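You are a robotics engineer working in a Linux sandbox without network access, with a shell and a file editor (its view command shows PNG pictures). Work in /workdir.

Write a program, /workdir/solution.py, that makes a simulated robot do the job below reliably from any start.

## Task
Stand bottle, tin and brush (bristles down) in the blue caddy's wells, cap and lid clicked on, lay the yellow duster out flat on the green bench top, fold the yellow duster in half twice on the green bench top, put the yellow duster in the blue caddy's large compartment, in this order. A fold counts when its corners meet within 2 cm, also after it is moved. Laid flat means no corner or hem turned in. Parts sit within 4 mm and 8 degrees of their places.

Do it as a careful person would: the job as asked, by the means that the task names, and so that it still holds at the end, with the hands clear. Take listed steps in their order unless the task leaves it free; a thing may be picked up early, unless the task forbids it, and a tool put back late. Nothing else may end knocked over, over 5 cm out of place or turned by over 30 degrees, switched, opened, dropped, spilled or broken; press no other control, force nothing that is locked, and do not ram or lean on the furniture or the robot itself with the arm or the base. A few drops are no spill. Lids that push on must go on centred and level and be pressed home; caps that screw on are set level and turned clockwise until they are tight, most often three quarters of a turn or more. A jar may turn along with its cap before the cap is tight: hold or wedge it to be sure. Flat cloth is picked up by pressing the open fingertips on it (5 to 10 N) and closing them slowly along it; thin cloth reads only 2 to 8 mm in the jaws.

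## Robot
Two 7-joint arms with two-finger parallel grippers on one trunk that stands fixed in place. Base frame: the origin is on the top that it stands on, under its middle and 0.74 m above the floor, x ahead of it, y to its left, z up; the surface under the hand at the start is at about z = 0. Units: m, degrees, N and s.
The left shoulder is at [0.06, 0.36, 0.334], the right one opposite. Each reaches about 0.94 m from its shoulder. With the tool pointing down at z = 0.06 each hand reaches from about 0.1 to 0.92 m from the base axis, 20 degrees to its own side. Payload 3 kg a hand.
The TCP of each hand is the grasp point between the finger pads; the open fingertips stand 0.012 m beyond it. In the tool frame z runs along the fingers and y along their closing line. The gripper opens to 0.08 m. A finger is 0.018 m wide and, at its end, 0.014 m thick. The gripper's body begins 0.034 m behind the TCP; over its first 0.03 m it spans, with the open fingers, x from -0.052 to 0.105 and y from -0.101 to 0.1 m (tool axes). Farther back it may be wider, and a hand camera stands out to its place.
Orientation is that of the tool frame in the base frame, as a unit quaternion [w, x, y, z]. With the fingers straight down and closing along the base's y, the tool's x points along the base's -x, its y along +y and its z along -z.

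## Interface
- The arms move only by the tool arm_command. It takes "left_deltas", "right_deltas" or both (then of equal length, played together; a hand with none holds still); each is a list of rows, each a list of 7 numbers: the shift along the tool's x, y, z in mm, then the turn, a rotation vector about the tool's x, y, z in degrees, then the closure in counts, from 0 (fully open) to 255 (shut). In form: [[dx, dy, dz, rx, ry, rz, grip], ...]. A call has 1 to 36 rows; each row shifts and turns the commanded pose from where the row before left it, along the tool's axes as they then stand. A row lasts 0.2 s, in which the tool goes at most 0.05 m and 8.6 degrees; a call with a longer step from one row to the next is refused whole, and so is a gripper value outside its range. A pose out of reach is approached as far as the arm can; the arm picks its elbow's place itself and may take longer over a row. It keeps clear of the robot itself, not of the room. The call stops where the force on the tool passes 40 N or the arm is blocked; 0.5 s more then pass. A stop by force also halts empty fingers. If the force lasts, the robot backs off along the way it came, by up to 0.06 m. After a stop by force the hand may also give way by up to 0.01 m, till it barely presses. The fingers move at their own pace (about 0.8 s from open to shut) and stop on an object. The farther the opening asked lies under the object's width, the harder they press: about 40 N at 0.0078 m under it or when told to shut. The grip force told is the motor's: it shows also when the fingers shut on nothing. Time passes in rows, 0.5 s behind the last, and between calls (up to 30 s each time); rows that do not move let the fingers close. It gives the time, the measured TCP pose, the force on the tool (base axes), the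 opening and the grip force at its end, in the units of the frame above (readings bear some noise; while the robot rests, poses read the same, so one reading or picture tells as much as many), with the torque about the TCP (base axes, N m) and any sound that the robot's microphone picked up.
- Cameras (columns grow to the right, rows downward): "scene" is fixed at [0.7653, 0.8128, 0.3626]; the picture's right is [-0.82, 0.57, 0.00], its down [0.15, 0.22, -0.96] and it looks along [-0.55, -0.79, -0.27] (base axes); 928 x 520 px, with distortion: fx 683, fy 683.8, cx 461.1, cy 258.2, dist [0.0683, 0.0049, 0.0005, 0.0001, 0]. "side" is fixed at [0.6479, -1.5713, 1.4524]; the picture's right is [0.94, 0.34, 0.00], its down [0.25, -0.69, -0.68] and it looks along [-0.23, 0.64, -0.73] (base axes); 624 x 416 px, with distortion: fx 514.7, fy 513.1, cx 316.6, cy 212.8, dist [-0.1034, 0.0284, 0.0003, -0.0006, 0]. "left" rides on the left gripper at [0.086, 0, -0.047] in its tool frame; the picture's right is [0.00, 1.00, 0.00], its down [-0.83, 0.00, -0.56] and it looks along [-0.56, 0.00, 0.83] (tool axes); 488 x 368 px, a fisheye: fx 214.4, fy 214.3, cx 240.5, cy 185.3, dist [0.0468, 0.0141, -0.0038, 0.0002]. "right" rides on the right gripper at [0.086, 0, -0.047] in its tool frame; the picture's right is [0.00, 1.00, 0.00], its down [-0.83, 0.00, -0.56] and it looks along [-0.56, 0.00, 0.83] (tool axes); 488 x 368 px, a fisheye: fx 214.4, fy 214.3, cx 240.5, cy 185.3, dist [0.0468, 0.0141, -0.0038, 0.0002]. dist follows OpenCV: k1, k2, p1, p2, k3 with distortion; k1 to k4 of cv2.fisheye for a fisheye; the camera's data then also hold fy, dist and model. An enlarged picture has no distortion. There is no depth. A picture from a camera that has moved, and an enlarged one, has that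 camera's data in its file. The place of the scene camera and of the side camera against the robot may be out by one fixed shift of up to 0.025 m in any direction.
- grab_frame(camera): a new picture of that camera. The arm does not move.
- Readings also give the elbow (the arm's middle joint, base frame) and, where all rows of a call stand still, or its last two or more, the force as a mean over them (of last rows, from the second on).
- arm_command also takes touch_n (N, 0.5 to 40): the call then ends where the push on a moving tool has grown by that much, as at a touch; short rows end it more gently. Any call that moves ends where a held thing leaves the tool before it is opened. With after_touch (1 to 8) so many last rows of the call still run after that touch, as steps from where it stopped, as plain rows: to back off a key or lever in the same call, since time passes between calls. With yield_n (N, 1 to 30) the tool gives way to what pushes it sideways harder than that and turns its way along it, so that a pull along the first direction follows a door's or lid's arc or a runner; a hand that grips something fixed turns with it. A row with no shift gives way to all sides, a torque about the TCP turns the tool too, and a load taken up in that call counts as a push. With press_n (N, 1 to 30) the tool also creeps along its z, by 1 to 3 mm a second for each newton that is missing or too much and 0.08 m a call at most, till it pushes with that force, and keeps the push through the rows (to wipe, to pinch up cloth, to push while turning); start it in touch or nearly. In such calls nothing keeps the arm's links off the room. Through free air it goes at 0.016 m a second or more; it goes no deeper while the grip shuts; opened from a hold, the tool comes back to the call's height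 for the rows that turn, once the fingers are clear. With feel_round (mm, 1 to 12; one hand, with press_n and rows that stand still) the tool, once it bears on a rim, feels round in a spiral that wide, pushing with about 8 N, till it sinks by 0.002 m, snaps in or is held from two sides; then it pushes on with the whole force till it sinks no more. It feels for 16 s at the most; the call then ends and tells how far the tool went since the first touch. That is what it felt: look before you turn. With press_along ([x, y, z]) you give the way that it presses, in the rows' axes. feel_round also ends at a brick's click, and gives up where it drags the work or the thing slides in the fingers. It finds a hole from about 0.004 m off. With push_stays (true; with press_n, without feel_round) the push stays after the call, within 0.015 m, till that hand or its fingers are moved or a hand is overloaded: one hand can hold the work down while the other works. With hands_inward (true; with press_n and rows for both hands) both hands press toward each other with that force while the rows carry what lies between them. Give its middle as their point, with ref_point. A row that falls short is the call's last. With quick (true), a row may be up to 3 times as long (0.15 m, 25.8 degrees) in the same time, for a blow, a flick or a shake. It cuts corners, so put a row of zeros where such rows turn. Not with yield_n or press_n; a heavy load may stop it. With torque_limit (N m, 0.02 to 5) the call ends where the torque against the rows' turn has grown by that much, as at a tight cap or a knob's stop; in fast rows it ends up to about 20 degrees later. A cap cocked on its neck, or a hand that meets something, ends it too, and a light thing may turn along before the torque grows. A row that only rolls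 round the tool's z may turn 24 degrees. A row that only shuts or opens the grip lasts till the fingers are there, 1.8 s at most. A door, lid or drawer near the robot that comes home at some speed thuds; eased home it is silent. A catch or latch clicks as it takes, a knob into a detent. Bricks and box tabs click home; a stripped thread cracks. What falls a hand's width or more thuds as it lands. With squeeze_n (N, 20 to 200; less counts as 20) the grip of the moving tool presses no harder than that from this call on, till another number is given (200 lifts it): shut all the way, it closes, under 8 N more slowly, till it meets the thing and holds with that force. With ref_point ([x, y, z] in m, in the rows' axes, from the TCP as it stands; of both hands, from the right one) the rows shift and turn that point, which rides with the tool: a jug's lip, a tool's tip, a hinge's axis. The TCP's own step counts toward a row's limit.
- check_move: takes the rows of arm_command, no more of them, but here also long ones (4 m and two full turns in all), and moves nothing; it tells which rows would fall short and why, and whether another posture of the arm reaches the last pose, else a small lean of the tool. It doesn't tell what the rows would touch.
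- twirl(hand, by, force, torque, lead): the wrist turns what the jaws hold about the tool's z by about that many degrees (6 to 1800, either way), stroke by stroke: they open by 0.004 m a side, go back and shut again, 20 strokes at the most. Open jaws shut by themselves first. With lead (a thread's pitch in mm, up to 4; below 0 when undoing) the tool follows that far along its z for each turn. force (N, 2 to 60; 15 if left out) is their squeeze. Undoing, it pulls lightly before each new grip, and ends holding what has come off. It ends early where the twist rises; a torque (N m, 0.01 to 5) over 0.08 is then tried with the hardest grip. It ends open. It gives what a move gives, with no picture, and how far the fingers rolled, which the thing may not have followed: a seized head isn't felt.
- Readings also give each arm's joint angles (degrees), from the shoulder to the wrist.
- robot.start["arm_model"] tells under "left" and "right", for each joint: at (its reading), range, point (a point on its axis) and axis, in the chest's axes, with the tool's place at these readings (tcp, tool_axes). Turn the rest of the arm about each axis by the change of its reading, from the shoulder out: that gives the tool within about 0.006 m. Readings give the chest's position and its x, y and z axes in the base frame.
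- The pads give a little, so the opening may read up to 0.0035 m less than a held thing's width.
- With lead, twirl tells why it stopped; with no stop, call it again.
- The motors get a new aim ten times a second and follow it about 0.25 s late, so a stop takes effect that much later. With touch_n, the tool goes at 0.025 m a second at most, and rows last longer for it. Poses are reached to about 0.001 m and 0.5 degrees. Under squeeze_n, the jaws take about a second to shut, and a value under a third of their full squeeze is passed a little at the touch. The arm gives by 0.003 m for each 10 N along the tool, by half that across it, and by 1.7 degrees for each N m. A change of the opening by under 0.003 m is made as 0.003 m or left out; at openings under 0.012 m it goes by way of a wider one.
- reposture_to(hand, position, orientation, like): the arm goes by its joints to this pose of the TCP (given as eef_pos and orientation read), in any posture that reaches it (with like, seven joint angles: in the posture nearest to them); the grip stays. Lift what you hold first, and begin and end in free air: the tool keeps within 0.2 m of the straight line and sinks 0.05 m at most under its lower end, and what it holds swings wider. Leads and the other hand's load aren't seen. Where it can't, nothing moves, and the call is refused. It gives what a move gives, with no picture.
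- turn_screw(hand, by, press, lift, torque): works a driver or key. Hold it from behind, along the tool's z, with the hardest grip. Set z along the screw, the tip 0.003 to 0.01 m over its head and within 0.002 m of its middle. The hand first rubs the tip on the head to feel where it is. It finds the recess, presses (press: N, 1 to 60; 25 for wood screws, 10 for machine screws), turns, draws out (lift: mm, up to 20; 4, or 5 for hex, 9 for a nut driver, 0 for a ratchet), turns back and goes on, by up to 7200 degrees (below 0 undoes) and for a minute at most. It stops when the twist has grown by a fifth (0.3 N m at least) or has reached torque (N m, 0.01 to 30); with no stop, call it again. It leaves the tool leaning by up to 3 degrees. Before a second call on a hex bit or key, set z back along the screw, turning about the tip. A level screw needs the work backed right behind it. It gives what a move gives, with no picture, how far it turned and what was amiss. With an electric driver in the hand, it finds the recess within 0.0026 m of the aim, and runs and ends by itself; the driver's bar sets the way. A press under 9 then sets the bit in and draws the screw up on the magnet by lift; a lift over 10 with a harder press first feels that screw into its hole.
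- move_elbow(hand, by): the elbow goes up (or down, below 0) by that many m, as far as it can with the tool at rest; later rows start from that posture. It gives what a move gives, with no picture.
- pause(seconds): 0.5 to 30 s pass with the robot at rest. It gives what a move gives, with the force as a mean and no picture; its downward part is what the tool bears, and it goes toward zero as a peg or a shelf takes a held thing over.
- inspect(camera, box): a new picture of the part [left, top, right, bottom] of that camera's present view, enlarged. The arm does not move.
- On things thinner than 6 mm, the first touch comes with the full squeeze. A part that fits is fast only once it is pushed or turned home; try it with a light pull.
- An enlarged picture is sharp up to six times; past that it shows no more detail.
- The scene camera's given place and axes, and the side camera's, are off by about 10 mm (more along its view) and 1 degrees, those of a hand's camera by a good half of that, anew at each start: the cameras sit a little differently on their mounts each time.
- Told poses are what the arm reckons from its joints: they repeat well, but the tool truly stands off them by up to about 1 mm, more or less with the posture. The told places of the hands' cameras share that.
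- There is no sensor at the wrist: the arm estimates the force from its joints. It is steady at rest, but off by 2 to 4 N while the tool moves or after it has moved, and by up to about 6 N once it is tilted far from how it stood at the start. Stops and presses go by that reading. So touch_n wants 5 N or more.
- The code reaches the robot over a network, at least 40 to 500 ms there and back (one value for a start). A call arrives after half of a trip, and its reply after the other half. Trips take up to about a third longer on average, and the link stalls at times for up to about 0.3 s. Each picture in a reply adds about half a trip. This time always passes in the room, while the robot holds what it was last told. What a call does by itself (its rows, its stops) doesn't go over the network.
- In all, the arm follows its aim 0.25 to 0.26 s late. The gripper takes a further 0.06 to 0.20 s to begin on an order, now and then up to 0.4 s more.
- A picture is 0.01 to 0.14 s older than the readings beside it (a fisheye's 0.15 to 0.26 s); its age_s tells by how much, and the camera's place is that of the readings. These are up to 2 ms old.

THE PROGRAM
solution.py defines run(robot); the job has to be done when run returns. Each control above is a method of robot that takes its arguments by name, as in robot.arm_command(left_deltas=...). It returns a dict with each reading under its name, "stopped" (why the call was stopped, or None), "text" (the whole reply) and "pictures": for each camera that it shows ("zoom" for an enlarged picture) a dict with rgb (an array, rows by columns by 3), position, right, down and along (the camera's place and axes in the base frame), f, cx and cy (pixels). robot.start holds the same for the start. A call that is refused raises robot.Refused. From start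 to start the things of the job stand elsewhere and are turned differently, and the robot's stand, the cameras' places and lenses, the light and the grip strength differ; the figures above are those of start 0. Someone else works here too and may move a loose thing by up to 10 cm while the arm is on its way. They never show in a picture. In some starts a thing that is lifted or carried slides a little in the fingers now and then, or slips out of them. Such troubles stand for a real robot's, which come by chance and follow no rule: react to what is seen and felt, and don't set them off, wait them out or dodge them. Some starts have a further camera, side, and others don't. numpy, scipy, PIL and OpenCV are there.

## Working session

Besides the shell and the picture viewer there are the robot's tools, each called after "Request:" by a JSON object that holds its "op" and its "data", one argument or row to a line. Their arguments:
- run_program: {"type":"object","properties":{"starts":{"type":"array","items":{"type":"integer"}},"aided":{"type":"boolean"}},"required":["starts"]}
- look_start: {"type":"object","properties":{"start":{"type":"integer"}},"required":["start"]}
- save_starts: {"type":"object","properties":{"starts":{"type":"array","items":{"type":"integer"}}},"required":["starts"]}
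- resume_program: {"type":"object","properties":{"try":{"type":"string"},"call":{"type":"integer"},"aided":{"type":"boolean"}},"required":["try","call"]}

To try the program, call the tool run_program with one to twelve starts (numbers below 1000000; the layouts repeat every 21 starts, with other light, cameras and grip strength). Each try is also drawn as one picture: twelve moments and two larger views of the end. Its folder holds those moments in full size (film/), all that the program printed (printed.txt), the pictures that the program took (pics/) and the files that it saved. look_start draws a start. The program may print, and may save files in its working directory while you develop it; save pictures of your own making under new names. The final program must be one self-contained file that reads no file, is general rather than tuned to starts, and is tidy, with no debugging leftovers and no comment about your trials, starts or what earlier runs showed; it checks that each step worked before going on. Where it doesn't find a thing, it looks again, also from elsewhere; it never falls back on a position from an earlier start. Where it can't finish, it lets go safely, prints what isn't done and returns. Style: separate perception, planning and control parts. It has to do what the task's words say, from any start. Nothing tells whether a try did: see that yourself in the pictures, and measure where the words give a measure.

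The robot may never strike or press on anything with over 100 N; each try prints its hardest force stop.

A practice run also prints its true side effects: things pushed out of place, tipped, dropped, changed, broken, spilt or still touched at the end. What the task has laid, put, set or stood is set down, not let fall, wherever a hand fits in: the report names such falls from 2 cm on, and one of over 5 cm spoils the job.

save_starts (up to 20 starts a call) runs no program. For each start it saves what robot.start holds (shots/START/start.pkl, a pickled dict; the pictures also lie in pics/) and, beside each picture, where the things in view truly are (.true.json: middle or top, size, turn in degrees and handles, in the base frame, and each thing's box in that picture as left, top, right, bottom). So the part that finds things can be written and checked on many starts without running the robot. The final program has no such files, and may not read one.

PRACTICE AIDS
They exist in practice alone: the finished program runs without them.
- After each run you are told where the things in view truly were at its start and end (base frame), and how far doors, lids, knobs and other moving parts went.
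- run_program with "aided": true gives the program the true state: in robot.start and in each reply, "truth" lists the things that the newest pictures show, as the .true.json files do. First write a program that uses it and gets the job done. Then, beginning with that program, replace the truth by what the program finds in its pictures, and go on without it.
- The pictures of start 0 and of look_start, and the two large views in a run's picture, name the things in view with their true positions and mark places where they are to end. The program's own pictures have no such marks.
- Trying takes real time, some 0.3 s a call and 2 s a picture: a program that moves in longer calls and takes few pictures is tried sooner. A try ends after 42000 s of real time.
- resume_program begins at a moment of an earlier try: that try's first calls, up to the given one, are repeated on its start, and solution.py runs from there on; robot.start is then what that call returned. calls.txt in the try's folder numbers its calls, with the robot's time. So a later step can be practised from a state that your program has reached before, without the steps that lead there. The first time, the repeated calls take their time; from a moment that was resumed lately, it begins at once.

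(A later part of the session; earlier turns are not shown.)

```bash
cd /workdir; cat src/g_run.py; cat dev/x30.py; cat dev/clothhook.py; cat dev/hook.py; cat dev/fs.sh; cat dev/x31.py; cat dev/f0.py
```

```text
def run(robot):
    station = Station(robot)
    undone = [f'put the {name} in its place' for name in PARTS] + ['lay out, fold and stow the duster']
    try:
        station.get_ready()
        packer = Packer(station)
        for name in PARTS:
            packer.pack(name)
            del undone[0]
        Folder(station).put_away()
    except (Stuck, robot.Refused) as reason:
        station.clear_hands()
        print(f'Stopped, since {reason}. Not done: {"; ".join(undone)}.')
def run(robot):
    try:
        r,st=station_for(robot); cloth_hooks(r,False)
        f=Folder(st); f.arms.swing_out('left',f.ASIDE,10)
        for _ in range(3):
            if f.fold_once(f.lay_out()):
                f.fold_again() and f.stow(); break
    except Stuck as e: log("STUCK",e); print(e)
    except Exception: log(traceback.format_exc()); print('crash')
def scene_zoom(r,p,half):
    c=r.start['pictures']['scene']; d=np.array(p)@TO_BENCH-c['position']; x=c['cx']+c['f']*(d@c['right'])/(d@c['along']); y=c['cy']+c['f']*(d@c['down'])/(d@c['along'])
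    k=half/length(d)*c['f']; H,W=c['rgb'].shape[:2]
    try: r.inspect(camera='scene',box=[int(max(0,x-k)),int(max(0,y-k*.7)),int(min(W,x+k)),int(min(H,y+k*.7))])
    except r.Refused: pass
def pairs(r):
    t=r.truth.get(TN['duster'])
    if not t: return
    C=np.array(t['own_corners'])@TO_BENCH.T; d=lambda i,j,n:round(1000*length((C[i]-C[j])[:n]))
    log('   PAIRS',' '.join('%d%d:%d/%d'%(i,j,d(i,j,2),d(i,j,3)) for i in range(4) for j in range(i+1,4)),'open',t.get('lies_open'))
def cloth_hooks(r,side=True,corner=True):
    G=globals(); look=Folder.look
    def look2(s,*a,**k):
        q=look(s,*a,**k)
        if side: scene_zoom(r,[*middle_of(s.outline),.01],length(s.outline-middle_of(s.outline)).max()*1.1)
        if r.truth: rel(r)
        if q: log('   QUAD',q.corners.round(3).tolist(),'sides',(1000*q.sides).round(),'dent',round(1000*q.dent),'skew',round(1000*skew(q)))
        if corner and is_folded(q,2):
            c=q.corners[0]+(.015,.015); s.station.go(s.eye.over(*c,.20,s.arms.aim['right'].yaw),rest=2); p=s.eye.zoom(np.append(c,.01),.06)
            pickle.dump((p.__dict__,q.corners,truec(r) if r.truth else None,a[0] if a else 0),open('corner%d.pkl'%r.n,'wb'))
        return q
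    Folder.look=look2
    lp=G['laying_paths']; mv=Arms.move; ups=[]; downs=[]
    def lp2(*a):
        o=lp(*a); ups.append(o[0]); downs.append(o[1]); return o
    G['laying_paths']=lp2
    def mv2(s,paths,*a,**k):
        o=mv(s,paths,*a,**k)
        if side and ups and paths is ups[-1]:
            p=np.mean([x[-1].point for x in paths.values()],axis=0); scene_zoom(r,p*[1,1,.55],p[2]*.9+.03)
        if side and ups and paths is downs[-1]:
            p=np.mean([x[-1].point for x in paths.values()],axis=0); scene_zoom(r,(p+np.mean([x[0].point for x in paths.values()],axis=0))*[.5,.5,0]+[0,0,.02],.16)
        return o
    Arms.move=mv2
    trace(Folder,'spread','slide','fold_once','fold_again','stow','take','lift_end',enter=True); trace(G,'strip_end','cloth_lies_at','duster_is_gone','in_compartment')
def station_for(robot):
    "a station for a fresh or a resumed run"
    r=Spy(robot); f='/workdir/my/station%d.pkl'%r.k
    if 'arm_model' in robot.start and robot.start['t']<0.01:
        st=Station(r); st.get_ready(); pickle.dump((st.eye.mount,st.eye.cast,tuple(st.scene.caddy),{k:v for k,v in robot.start.items() if k!='truth'}),open(f,'wb'))
    else:
        mount,cast,caddy,r.start=pickle.load(open(f,'rb')); st=Station(r); st.eye.mount,st.eye.cast,st.scene.caddy=mount,cast,Place(*caddy)
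        st.arms.state=robot.start if 'left_eef_pos' in robot.start else r.pause(seconds=.5)
        for h,y in(('left',-45),('right',135)): st.arms.aim[h]=Pose(0,0,0,y,gap=0 if st.arms.state[h+'_grasp_force']>5 else st.arms.gap(h))
    return r,st
def truec(r): return np.array(r.truth[TN['duster']]['own_corners'])@TO_BENCH.T
def rel(r,tag=''):
    C=truec(r); d=C-C.mean(axis=0); D=length(C[:,None]-C[None])
    if D.max()<.1: log('   REL',tag,(1000*d).T.round().astype(int).tolist(),'at',C.mean(axis=0).round(3),'max3',round(1000*D.max()),'max2',round(1000*length(C[:,None,:2]-C[None,:,:2]).max()))
    else: log('   C',tag,(1000*C).round().astype(int).tolist(),'open',r.truth[TN['duster']].get('lies_open'),'top',r.truth[TN['duster']].get('top_z'))
# ---- development hook
import os, time, pickle, builtins, traceback
np.set_printoptions(precision=4,suppress=True,linewidth=220)
_log=None; _t0=time.time()
def log(*a):
    global _log
    if _log is None: _log=open('log.txt','w')
    _log.write(' '.join(str(x) for x in a)+'\n'); _log.flush()
TN={'bottle':'spray bottle','cap':'teal cap','tin':'polish tin','lid':'red lid','brush':'grille brush','caddy':'blue caddy','duster':'yellow duster'}
class Spy:
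    def __init__(s,r):
        s.r=r; s.Refused=r.Refused; s.start=r.start; s.n=0; s.truth={}; s.told={}; s.k=int(os.getcwd().split('start')[-1]); s.keep(r.start)
    def keep(s,o):
        for t in o.get('truth',[]): s.truth[t['name']]=t
        for n,tn in TN.items():
            t=s.truth.get(tn)
            if not t: continue
            if n=='duster': d='%s open %s %s'%(np.round(np.array(t['own_corners'])@TO_BENCH.T,3).tolist(),t.get('lies_open'),t.get('top_z'))
            else: d='%s yaw %s tilt %s'%(np.round(TO_BENCH@t['centre'],4),t['yaw'],t['tilt'])
            if s.told.get(n)!=d: log('      T',n,d); s.told[n]=d
    def at(s,n): return TO_BENCH@s.truth[TN[n]]['centre']
    def __getattr__(s,name):
        f=getattr(s.r,name)
        def call(**kw):
            try: o=f(**kw)
            except s.Refused as e: log('  REFUSED',name,str(e)[:200]); raise
            s.n+=1
            if name in('grab_frame','inspect'): log('  #%d %s'%(s.n,name))
            elif name=='check_move': log('  #%d check'%s.n,o['text'][:130].replace('\n',' ') if 'fall short' in o['text'] else 'ok')
            else:
                for h in('left','right'):
                    if h+'_deltas' in kw or kw.get('hand')==h:
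                        w,x,y,z=o[h+'_orientation']; e=Rotation.from_matrix(TO_BENCH@Rotation.from_quat([x,y,z,w]).as_matrix()@FINGERS_DOWN).as_euler('ZXY',degrees=True)[[0,2,1]]*[1,1,-1]
                        log('  #%d t%.1f w%d %s%s'%(s.n,o['t'],time.time()-_t0,'swing ' if 'hand' in kw else '',h[0]),np.round(TO_BENCH@o[h+'_eef_pos'],4),np.round(e,1),'F',np.round(TO_BENCH@o[h+'_contact_force'],0),'gap',o[h+'_finger_gap'],'gf',round(o[h+'_grasp_force']),'q',np.round(o[h+'_joint angles']).astype(int))
                if o.get('stopped'): log('     STOP',o['stopped'][:100])
                for k in o:
                    if not k.startswith(('left_','right_','chest')) and k not in('t','text','stopped','truth','pictures') and 'allow a turn' not in k and 'stop' not in k: log('     *',k[:50],':',str(o[k])[:110])
            s.keep(o)
            return o
        return call
def fmt(x):
    if isinstance(x,(float,np.floating)): return '%.4f'%x
    if isinstance(x,np.ndarray): return str(np.round(x,4)).replace('\n','') if x.size<=16 else '<%s>'%(x.shape,)
    if isinstance(x,(tuple,list)): return '('+', '.join(fmt(y) for y in x[:9])+')'
    if isinstance(x,dict): return '{'+', '.join('%s:%s'%(k,fmt(v)) for k,v in x.items())+'}'
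    if isinstance(x,(str,int,bool,np.bool_)) or x is None: return str(x)
    return '.'
def trace(owner,*names,enter=False):
    for n in names:
        f=owner[n] if isinstance(owner,dict) else getattr(owner,n)
        def g(*a,_f=f,_n=n,**k):
            if enter: log('>>',_n,fmt(a)[:200])
            r=_f(*a,**k); log('<<' if enter else '   =',_n,'' if enter else [x for x in a if isinstance(x,str)],fmt(r)[:420]); return r
        if isinstance(owner,dict): owner[n]=g
        else: setattr(owner,n,g)
#!/bin/bash
# short fold summary
cd /workdir; for r in "$@"; do for d in runs/${r}*; do echo "== ${d#runs/} $(grep VARIANT $d/log.txt) grip $(grep -o 'gf [0-9]*' $d/log.txt | cut -c4- | sort -n | tail -1) $(grep -o ' w[0-9]* ' $d/log.txt | tail -1)"; grep -E "^   C |REL|PAIRS|STOP|REFUSED|STUCK|Traceback|Error|^>> (spread|slide|fold|stow)|^<< (fold|stow|take|lift).*False|out of reach" $d/log.txt | grep -v "changed by as much" | sed -e 's/\(>> [a-z_]*\).*/\1/; s/STOP stopped in//; s/the force on the tool passed its limit at//; s/out of reach, approached as far as the a* *://; s/, /,/g; s/the commanded pose.*//; s/(the readings.*//' | cut -c1-110 | tail -n +2 | awk '/^>>/{printf "%s", $2; next}{print}'; done; done
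_run=run
def run(robot):
    "whole job, traced; the cloth is done even where a part is stuck"
    r=Spy(robot); G=globals()
    trace(G,'see_parts','track_caddy','calibrate'); trace(Packer,'pack','approach','pick','seat','carry','put_by','is_seated','press_home',enter=True)
    cloth_hooks(r,False,False)
    gr=Station.get_ready
    def gr2(st):
        gr(st); pickle.dump((st.eye.mount,st.eye.cast,tuple(st.scene.caddy),{k:v for k,v in robot.start.items() if k!='truth'}),open('/workdir/my/station%d.pkl'%r.k,'wb'))
    Station.get_ready=gr2
    if RIGID_ONLY: Folder.put_away=lambda s:None
    try: _run(r)
    except Exception: log(traceback.format_exc()); print('crash')
RIGID_ONLY=False
```

```bash
cd /workdir; sed -n 1,120p src/e_job.py; cat dev/ed.py; cat dev/k5.py | head -40
```

```text
# ======================================================================================
# The job
# ======================================================================================

class Stuck(Exception):
    """A step that can't be finished."""


class Station:
    """The robot at its bench: finds things and keeps track of them."""
    PARKED = Pose(-0.125, 0.75, 0.293, 0, 5), (45, -40, -70, 135, -45, 70, -45)
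    LOOKOUTS = ((0.40, 0.20, 0.42, 100), (0.12, 0.20, 0.36, 150), (0.62, 0.10, 0.42, 60), (0.50, -0.10, 0.42, 20))

    def __init__(self, robot):
        self.arms = Arms(robot)
        self.eye = Eye(robot, self.arms)
        self.scene = Scene({hand: self.arms.shoulder(hand) for hand in HANDS})

    @property
    def here(self):
        return self.arms.pose('right')

    def go(self, path, pace=BRISK, **options):
        return self.arms.move({'right': path}, pace, **options)

    def rise(self, z=0.16):
        return self.here.z > z - 0.01 or self.go(self.here.but(z=z), FAST)

    def travel(self, pose):
        """Takes the empty right hand to a pose in free air."""
        self.rise()
        path = [pose.but(z=max(pose.z, 0.16)), pose]
        return self.go(path, FAST, rest=1) or (self.arms.swing_out('right', path[0]) and self.go(pose, rest=1))

    def stage(self, point, anew=False):
        """Puts the hand short of a point, in an easy posture and with the point in the camera's view."""
        yaw = self.scene.easy_yaw(point)
        u, v = point[:2] - (0.12 if point[0] < 0.15 else 0.0) * heading(yaw)
        self.rise()
        if anew or length(self.here.point[:2] - (u, v)) > 0.2:
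            self.arms.swing_out('right', Pose(u, max(v, 0.2) if u < 0.15 else v, 0.17, yaw, -15), 35)

    def lookouts(self):
        for lookout in self.LOOKOUTS:
            if self.travel(self.eye.over(*lookout)):
                yield self.eye.look()

    def get_ready(self):
        """Clears the left arm away, finds the caddy and calibrates the hand's camera on it."""
        self.arms.swing('left', *self.PARKED)
        for overview in self.lookouts():
            self.eye.cast = overview.cast = bench_tint(overview)
            caddy = find_caddy(overview)
            if caddy is None:
                continue
            well, pictures = seat_of('tin', caddy).point + 0.016 * UP, [overview]
            for turn_by in (-90, 0, 90):
                self.travel(Pose(well[0], well[1], 0.16, self.scene.easy_yaw(well) + turn_by, -8))
                pictures += [self.eye.look(), self.eye.zoom(well, 0.11)]
            self.eye.mount, self.scene.caddy, misfit = calibrate(pictures, caddy)
            if misfit < 0.0005:
                self.note_heap(overview)
                return
        raise Stuck('the caddy was not found')

    def note_heap(self, picture):
        outline = duster_outline(picture, 0.01)
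        if outline is not None:
            middle = middle_of(outline)
            self.scene.duster = np.vstack([np.insert(middle + share * (outline - middle), 2, z, axis=1)
                                           for share, z in ((1.0, 0.03), (0.7, 0.07))])

    def update_caddy(self, picture):
        """Follows the caddy in a picture; False if it is no longer about where it was."""
        caddy = track_caddy(picture, self.scene.caddy)
        if caddy is None:
            rough = find_caddy(picture)
            caddy = track_caddy(picture, rough) if rough and abs(wrap(rough.yaw - self.scene.caddy.yaw)) < 45 else None
        if caddy is not None:
            for name, place in self.scene.parts.items():
                if in_caddy(place.point, self.scene.caddy):
                    point = caddy.carry((place.point - self.scene.caddy.point) @ self.scene.caddy.axes)
                    self.scene.parts[name] = Place(*point, place.yaw + caddy.yaw - self.scene.caddy.yaw, *place[4:])
            self.scene.caddy = caddy
        return caddy is not None

    def see(self, names, point, radius=0.07):
        """Notes the places of those of the named parts that show about a point, and returns them."""
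        seen = see_parts(self.eye.zoom(point, radius), names, self.scene.caddy)
        self.scene.parts.update(seen)
        return seen

    def watch(self, name, point):
        """Looks at a part till it keeps still; False if it doesn't show plainly."""
        for _ in range(4):
            before = self.scene.parts[name]
            if not self.see([name], point):
                return False
            if length(self.scene.parts[name].point - before.point) < 0.003:
                break
        return True

    def survey(self, names, picture):
        """Notes the places of the named parts, taking a close look at each patch of their colours in a picture."""
        seen = {}
        for colour in dict.fromkeys(PARTS[name].colour for name in names):
            for _, spot in patches(picture, colour):
                wanted = [name for name in names if name not in seen]
                if any(PARTS[name].colour == colour for name in wanted):
                    seen.update(self.see(wanted, spot))
        return seen

    def study(self, name, picture):
        """Looks from four sides at each patch of a part's colour that the other parts don't account for."""
        known = [item for item in self.scene.parts.items() if item[0] != name]
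        for _, spot in islice(patches(picture, PARTS[name].colour, known), 3):
            toward = (picture.origin - spot)[:2]
            middle = np.maximum(spot[:2] + toward * 0.06 / max(length(toward), 0.2), (0.15, 0.05))
            yaw = self.scene.easy_yaw(np.append(middle, 0))
            views = [self.eye.zoom(spot, 0.08) for angle in (0, 90, 180, 270)
def sub(f,a,b):
    f='/workdir/src/'+f; s=open(f).read(); assert s.count(a)==1,(f,a[:60],s.count(a)); open(f,'w').write(s.replace(a,b))
def between(f,a,b,new):
    f='/workdir/src/'+f; s=open(f).read(); i=s.index(a); j=s.index(b,i) if b else len(s); open(f,'w').write(s[:i]+new+s[j:])
A,B,C,D,E,F,G='a_common.py','b_see.py','c_plan.py','d_control.py','e_job.py','f_fold.py','g_run.py'
from k1 import *
from scipy.optimize import least_squares
def jac(h,q):
    P,A=fk(h,q); return np.vstack([np.cross(A,P[7]-P[:7]).T,A.T])
def amp(h,q):
    J=jac(h,q); W=np.linalg.pinv(J.T); M=np.diag([1.5,1.5,1,1,.2,.2,.15])
    return round(np.linalg.svd(W[:3])[1][0],1), round(1/(J@np.linalg.inv(M)@J.T)[2,2],1)
def ik(h,pose,q3):
    def full(x): return [x[0],x[1],q3,x[2],x[3],x[4],0]
    def res(x):
        P,A=fk(h,full(x)); return np.r_[P[7]-pose.point,.3*(unit(P[7]-P[6])-pose.axes[:,2])]
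    return np.array(full(least_squares(res,[30-q3,28,140,-q3*.8,25]).x))
if __name__=='__main__':
  for h,u,v,yaw in(('left',.185,.24,0),('left',.205,.24,0),('right',.329,.164,107)):
    for q3 in(0,15,30):
        print(h,u,q3,[(p,int(q[5]),*map(float,amp(h,q))) for p in(0,5,10,15,20) for q in [ik(h,Pose(u,v,.015,yaw,p),q3)]])
```

```bash
cd /workdir; sed -n '/duster/,$p' src/b_see.py | sed -n '/^def duster_outline/,$p'; grep -n "^def \|^class " src/b_see.py
```

```text
def duster_outline(picture, z):
    """The outline of the largest yellow blob on the bench, taken to lie at a height:
    anticlockwise, with a point to each millimetre."""
    for outline in blobs(picture.mask('yellow'), 150):
        points = picture.spot(outline, z)[::-1, :2]
        if on_bench(points.mean(axis=0)):
            points = (points + np.roll(points, 1, axis=0) + np.roll(points, -1, axis=0)) / 3
            points = points if cv2.contourArea(points.astype(np.float32), True) > 0 else points[::-1]
            way = np.cumsum(length(points - np.roll(points, 1, axis=0)))
            return np.column_stack([np.interp(np.arange(0, way[-1], 0.001), way, x, period=way[-1]) for x in points.T])
    return None


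def middle_of(outline):
    moments = cv2.moments((1000 * outline).astype(np.float32))
    return np.array([moments['m10'], moments['m01']]) / moments['m00'] / 1000


def find_tips(outline):
    """The outline's sharp outward corners."""
    def ahead(steps):
        return np.roll(outline, -steps, axis=0)

    legs = np.stack([unit(ahead(23) - ahead(6)), unit(ahead(-23) - ahead(-6))], axis=1)
    chords = unit(ahead(10) - outline), unit(ahead(-10) - outline)
    sharpness = np.where((left_of(chords[0]) * chords[1]).sum(axis=1) > 0, (chords[0] * chords[1]).sum(axis=1), -1)
    peaks = sharpness >= np.max([np.roll(sharpness, steps) for steps in range(-15, 16)], axis=0)
    angles = np.degrees(np.arccos(np.clip((legs[:, 0] * legs[:, 1]).sum(axis=1), -1, 1)))
    return [Tip(outline[i], legs[i], angles[i]) for i in np.flatnonzero(peaks & (sharpness > -0.65) & (angles < 112))]


def fit_quad(outline):
    """The outline's four outermost corners, anticlockwise from that toward -u and -v."""
    box = cv2.boxPoints(cv2.minAreaRect((1000 * outline).astype(np.float32)))
    along, across = unit(box[1] - box[0]), unit(box[2] - box[1])
    diagonals = np.array([-along - across, along - across, along + across, across - along])
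    ends = outline[np.argmax(outline @ diagonals.T, axis=0)]
    ends = np.roll(ends, -np.argmin(ends.sum(axis=1)), axis=0)
    frame = (1000 * ends).astype(np.float32)
    dent = max(abs(cv2.pointPolygonTest(frame, tuple(1000 * point), True)) for point in outline[::3]) / 1000
    return Quad(ends, length(np.roll(ends, -1, axis=0) - ends), dent)


def side_toward(quad, way):
    """The ends, anticlockwise, of the side that faces a bearing."""
    first = np.argmax(unit(np.roll(quad.corners, -1, axis=0) - quad.corners) @ left_of(heading(way)))
    return quad.corners[first], quad.corners[(first + 1) % 4]


def crossing(outline, point, inward, width=0.01):
    """Where a broad line through a point enters the outline, and where it leaves it."""
    aside = np.abs((outline - point) @ left_of(inward))
    depths = (outline - point)[aside < aside.min() + width] @ inward
    return point + depths.min() * inward, point + depths.max() * inward


def stagger(picture, outline, quad):
    """How far the top layer ends inside the twice folded duster's outline, near the loose corners.
    Its edge is the innermost place where shadow gives way to light."""
    closed, loose = side_toward(quad, 180)
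    along, depths = unit(closed - loose), np.arange(0.002, 0.045, 0.0005)
    inward, found = -left_of(along), []
    for band in np.arange(0.010, 0.050, 0.001).reshape(5, -1):
        edges = np.array([crossing(outline, loose + way * along, inward, 0.001)[0] for way in band])
        points = np.insert(edges[:, None] + depths[:, None] * inward, 2, 0.011, axis=2)
        light = np.log(picture.sample(picture.project(points))[..., :2].mean(axis=(0, 2)) + 6)
        found.append(depths[2:-2][light[4:] - light[:-4] > 0.055].max(initial=0.0))
    return np.median(found)


def duster_is_gone(picture, outline):
    """Whether bare bench now shows where the duster's border lay."""
    border = outline + 0.008 * left_of(unit(np.roll(outline, -5, axis=0) - np.roll(outline, 5, axis=0)))
    pixels = picture.project(np.column_stack([border, np.zeros(len(border))]))
    colours = picture.sample(pixels[picture.shows(pixels)][None]) if picture.shows(pixels).any() else None
    return colours is not None and picture.mask('green', colours).sum() > 0.4 * picture.mask('yellow', colours).sum()


def cloth_lies_at(picture, point, radius):
    """Whether the duster covers much of a spot on the bench."""
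    spot = np.vstack([ring(share * radius, 0.002, 16) for share in (0.3, 0.7, 1.0)]) + np.append(point, 0)
    return picture.mask('yellow', picture.sample(picture.project(spot)[None])).mean() > 0.3
5:class Picture:
69:def tint(rgb):
87:def bench_tint(picture):
93:def blobs(mask, smallest):
100:def solve(residuals, start, tolerance, rounds=3):
113:def caddy_edges():
138:def find_caddy(picture):
151:def match_caddy(picture, place, reach):
180:def calibrate(pictures, caddy):
199:def track_caddy(picture, caddy):
222:def patch_misfit(picture, outline, name):
253:def fit_part(picture, outline, name, posture):
271:def floor_under(picture, name, place, caddy):
284:def flipped(name, place):
289:def evenness(picture, name, place):
297:def right_way_round(picture, name, place):
314:def explain_blob(picture, outline, name, caddy):
335:def patches(picture, colour, known=()):
351:def see_parts(picture, names, caddy):
366:def agreed_place(pictures, name, caddy):
372:def meeting_point(views):
381:def fit_askew(pictures, name, near, known):
418:def duster_outline(picture, z):
431:def middle_of(outline):
436:def find_tips(outline):
449:def fit_quad(outline):
461:def side_toward(quad, way):
467:def crossing(outline, point, inward, width=0.01):
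474:def stagger(picture, outline, quad):
488:def duster_is_gone(picture, outline):
496:def cloth_lies_at(picture, point, radius):
```

```bash
cd /workdir; for s in 29 35; do d=$(ls -d runs/094*start$s); echo == $d; grep -E "QUAD|^>> (spread|slide|fold)|^<< (take|fold).*False|STOP|^   C " $d/log.txt | grep -v "changed by as much" | cut -c1-170; done
```

```text
== runs/094_start29
   C  [[322, 148, 1], [218, 187, 1], [221, 206, 13], [343, 308, 1]] open 0.25 top 0.068
   QUAD [[0.154, 0.239], [0.321, 0.152], [0.341, 0.31], [0.233, 0.343]] sides [189. 159. 112. 131.] dent 59 skew -10
>> spread (., ([0.3199 0.395 ], 90, ((0.2900, 0.3300), (0.2800, 0.2850), (0.2350, 0.2250), (0.1000, 0.0800), (0.0370, 0.0250), (0.0000, 0.0165)), 0, {left:5, right:-12}),
     STOP stopped in row 10 (right hand): the held thing left the tool; the commanded pose is now the measured
   C  [[450, 426, 3], [443, 153, 1], [148, 158, 1], [175, 418, 2]] open 0.91 top 0.02
   QUAD [[0.147, 0.162], [0.438, 0.156], [0.45, 0.427], [0.173, 0.419]] sides [291. 272. 277. 258.] dent 12 skew 29
>> slide (., {right:((0.4129, 0.1804, 0.0179, 73.4966, 15, 0, 0.0000), [-0.     -0.0555]), left:((0.1731, 0.1852, 0.0167, -16.1783, 5, 0, 0.0000), [-0.     -0.0555])})
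   C  [[447, 390, 1], [442, 98, 1], [148, 103, 1], [161, 390, 1]] open 0.98 top 0.011
   QUAD [[0.148, 0.108], [0.437, 0.103], [0.444, 0.39], [0.161, 0.39]] sides [289. 288. 283. 282.] dent 6 skew 11
>> spread (., ([0.3199 0.125 ], -90, ((0.2900, 0.3300), (0.2800, 0.2850), (0.2350, 0.2250), (0.1000, 0.0800), (0.0370, 0.0250), (0.0000, 0.0165)), 0, {left:5, right:-12})
   C  [[470, 366, 1], [469, 100, 1], [181, 98, 1], [177, 357, 1]] open 0.86 top 0.016
   QUAD [[0.176, 0.105], [0.471, 0.109], [0.466, 0.367], [0.177, 0.357]] sides [296. 258. 289. 252.] dent 8 skew 5
>> slide (., {right:((0.4400, 0.3433, 0.0179, 75.5243, 15, 0, 0.0000), [-0.    0.06]), left:((0.2037, 0.3345, 0.0167, 5.1374, 5, 0, 0.0000), [-0.    0.06])})
   C  [[469, 425, 1], [479, 136, 1], [184, 126, 1], [179, 416, 1]] open 0.98 top 0.009
   QUAD [[0.184, 0.13], [0.476, 0.139], [0.467, 0.425], [0.179, 0.416]] sides [292. 287. 288. 287.] dent 5 skew 4
>> fold_once (., ([[0.1837 0.1296] [0.4756 0.1389] [0.4672 0.4254] [0.1789 0.4161]], [0.2921 0.2867 0.2884 0.2866], 0.0048))
   C  [[469, 200, 1], [469, 196, 1], [175, 194, 5], [176, 199, 4]] open 0.52 top 0.014
   QUAD [[0.173, 0.198], [0.465, 0.2], [0.472, 0.339], [0.171, 0.343]] sides [292. 139. 301. 146.] dent 3 skew 3
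== runs/094_start35
   C  [[322, 148, 1], [218, 187, 1], [221, 206, 13], [343, 308, 1]] open 0.25 top 0.068
   QUAD [[0.154, 0.237], [0.321, 0.149], [0.341, 0.308], [0.234, 0.34]] sides [190. 161. 112. 131.] dent 57 skew -10
>> spread (., ([0.3191 0.395 ], 90, ((0.2900, 0.3300), (0.2800, 0.2850), (0.2350, 0.2250), (0.1000, 0.0800), (0.0370, 0.0250), (0.0000, 0.0165)), 0, {left:5, right:-12}),
     STOP stopped in row 9 (right hand): the force on the tool passed its limit at 40 N (the readings are from
<< take  False
   C  [[322, 148, 1], [218, 187, 1], [221, 206, 13], [343, 308, 1]] open 0.25 top 0.068
   QUAD [[0.156, 0.236], [0.323, 0.149], [0.341, 0.308], [0.237, 0.341]] sides [189. 159. 110. 132.] dent 52 skew -11
>> spread (., ([0.3191 0.395 ], 90, ((0.2900, 0.3300), (0.2800, 0.2850), (0.2350, 0.2250), (0.1000, 0.0800), (0.0370, 0.0250), (0.0000, 0.0165)), 0, {left:5, right:-12}),
     STOP stopped in row 11 (right hand): the held thing left the tool; the commanded pose is now the measured
   C  [[452, 418, 1], [416, 133, 1], [125, 168, 2], [191, 427, 17]] open 0.92 top 0.021
   QUAD [[0.126, 0.168], [0.414, 0.135], [0.449, 0.418], [0.184, 0.425]] sides [290. 285. 265. 263.] dent 13 skew 38
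>> slide (., {right:((0.3920, 0.1625, 0.0179, 75.7727, 15, 0, 0.0000), [-0.     -0.0507]), left:((0.1535, 0.1896, 0.0167, -16.3668, 5, 0, 0.0000), [-0.     -0.0507])})
   C  [[453, 377, 1], [416, 85, 1], [126, 117, 2], [177, 399, 19]] open 0.97 top 0.022
   QUAD [[0.127, 0.118], [0.414, 0.087], [0.449, 0.377], [0.173, 0.402]] sides [289. 292. 277. 287.] dent 7 skew 16
>> spread (., ([0.3191 0.125 ], -90, ((0.2900, 0.3300), (0.2800, 0.2850), (0.2350, 0.2250), (0.1000, 0.0800), (0.0370, 0.0250), (0.0000, 0.0165)), 0, {left:5, right:-12})
     STOP stopped in row 1 (right hand): the force on the tool passed its limit at 40 N (the readings are from
   C  [[463, 390, 1], [460, 102, 4], [176, 100, 9], [181, 387, 8]] open 0.94 top 0.015
   QUAD [[0.174, 0.099], [0.461, 0.103], [0.459, 0.39], [0.182, 0.389]] sides [287. 286. 278. 291.] dent 13 skew 8
>> slide (., {right:((0.4349, 0.3649, 0.0179, 76.5636, 15, 0, 0.0000), [-0.      0.0364]), left:((0.2062, 0.3644, 0.0167, 9.1526, 5, 0, 0.0000), [-0.      0.0364])})
   C  [[466, 425, 1], [466, 132, 1], [171, 130, 2], [180, 421, 4]] open 0.98 top 0.012
   QUAD [[0.171, 0.131], [0.465, 0.134], [0.463, 0.424], [0.179, 0.42]] sides [293. 290. 284. 289.] dent 4 skew 9
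>> slide (., {right:((0.4399, 0.1588, 0.0179, 68.9330, 15, 0, 0.0000), [ 0.0034 -0.0035]), left:((0.2038, 0.3956, 0.0167, 13.3443, 5, 0, 0.0000), [-0.0034  0.0035])})
   C  [[468, 424, 1], [467, 129, 1], [170, 132, 2], [177, 424, 4]] open 0.99 top 0.012
   QUAD [[0.171, 0.134], [0.465, 0.131], [0.465, 0.423], [0.178, 0.424]] sides [295. 292. 287. 290.] dent 3 skew 3
>> fold_once (., ([[0.1705 0.1336] [0.4654 0.1312] [0.4646 0.4233] [0.1779 0.4236]], [0.2949 0.2921 0.2867 0.2901], 0.0032))
```

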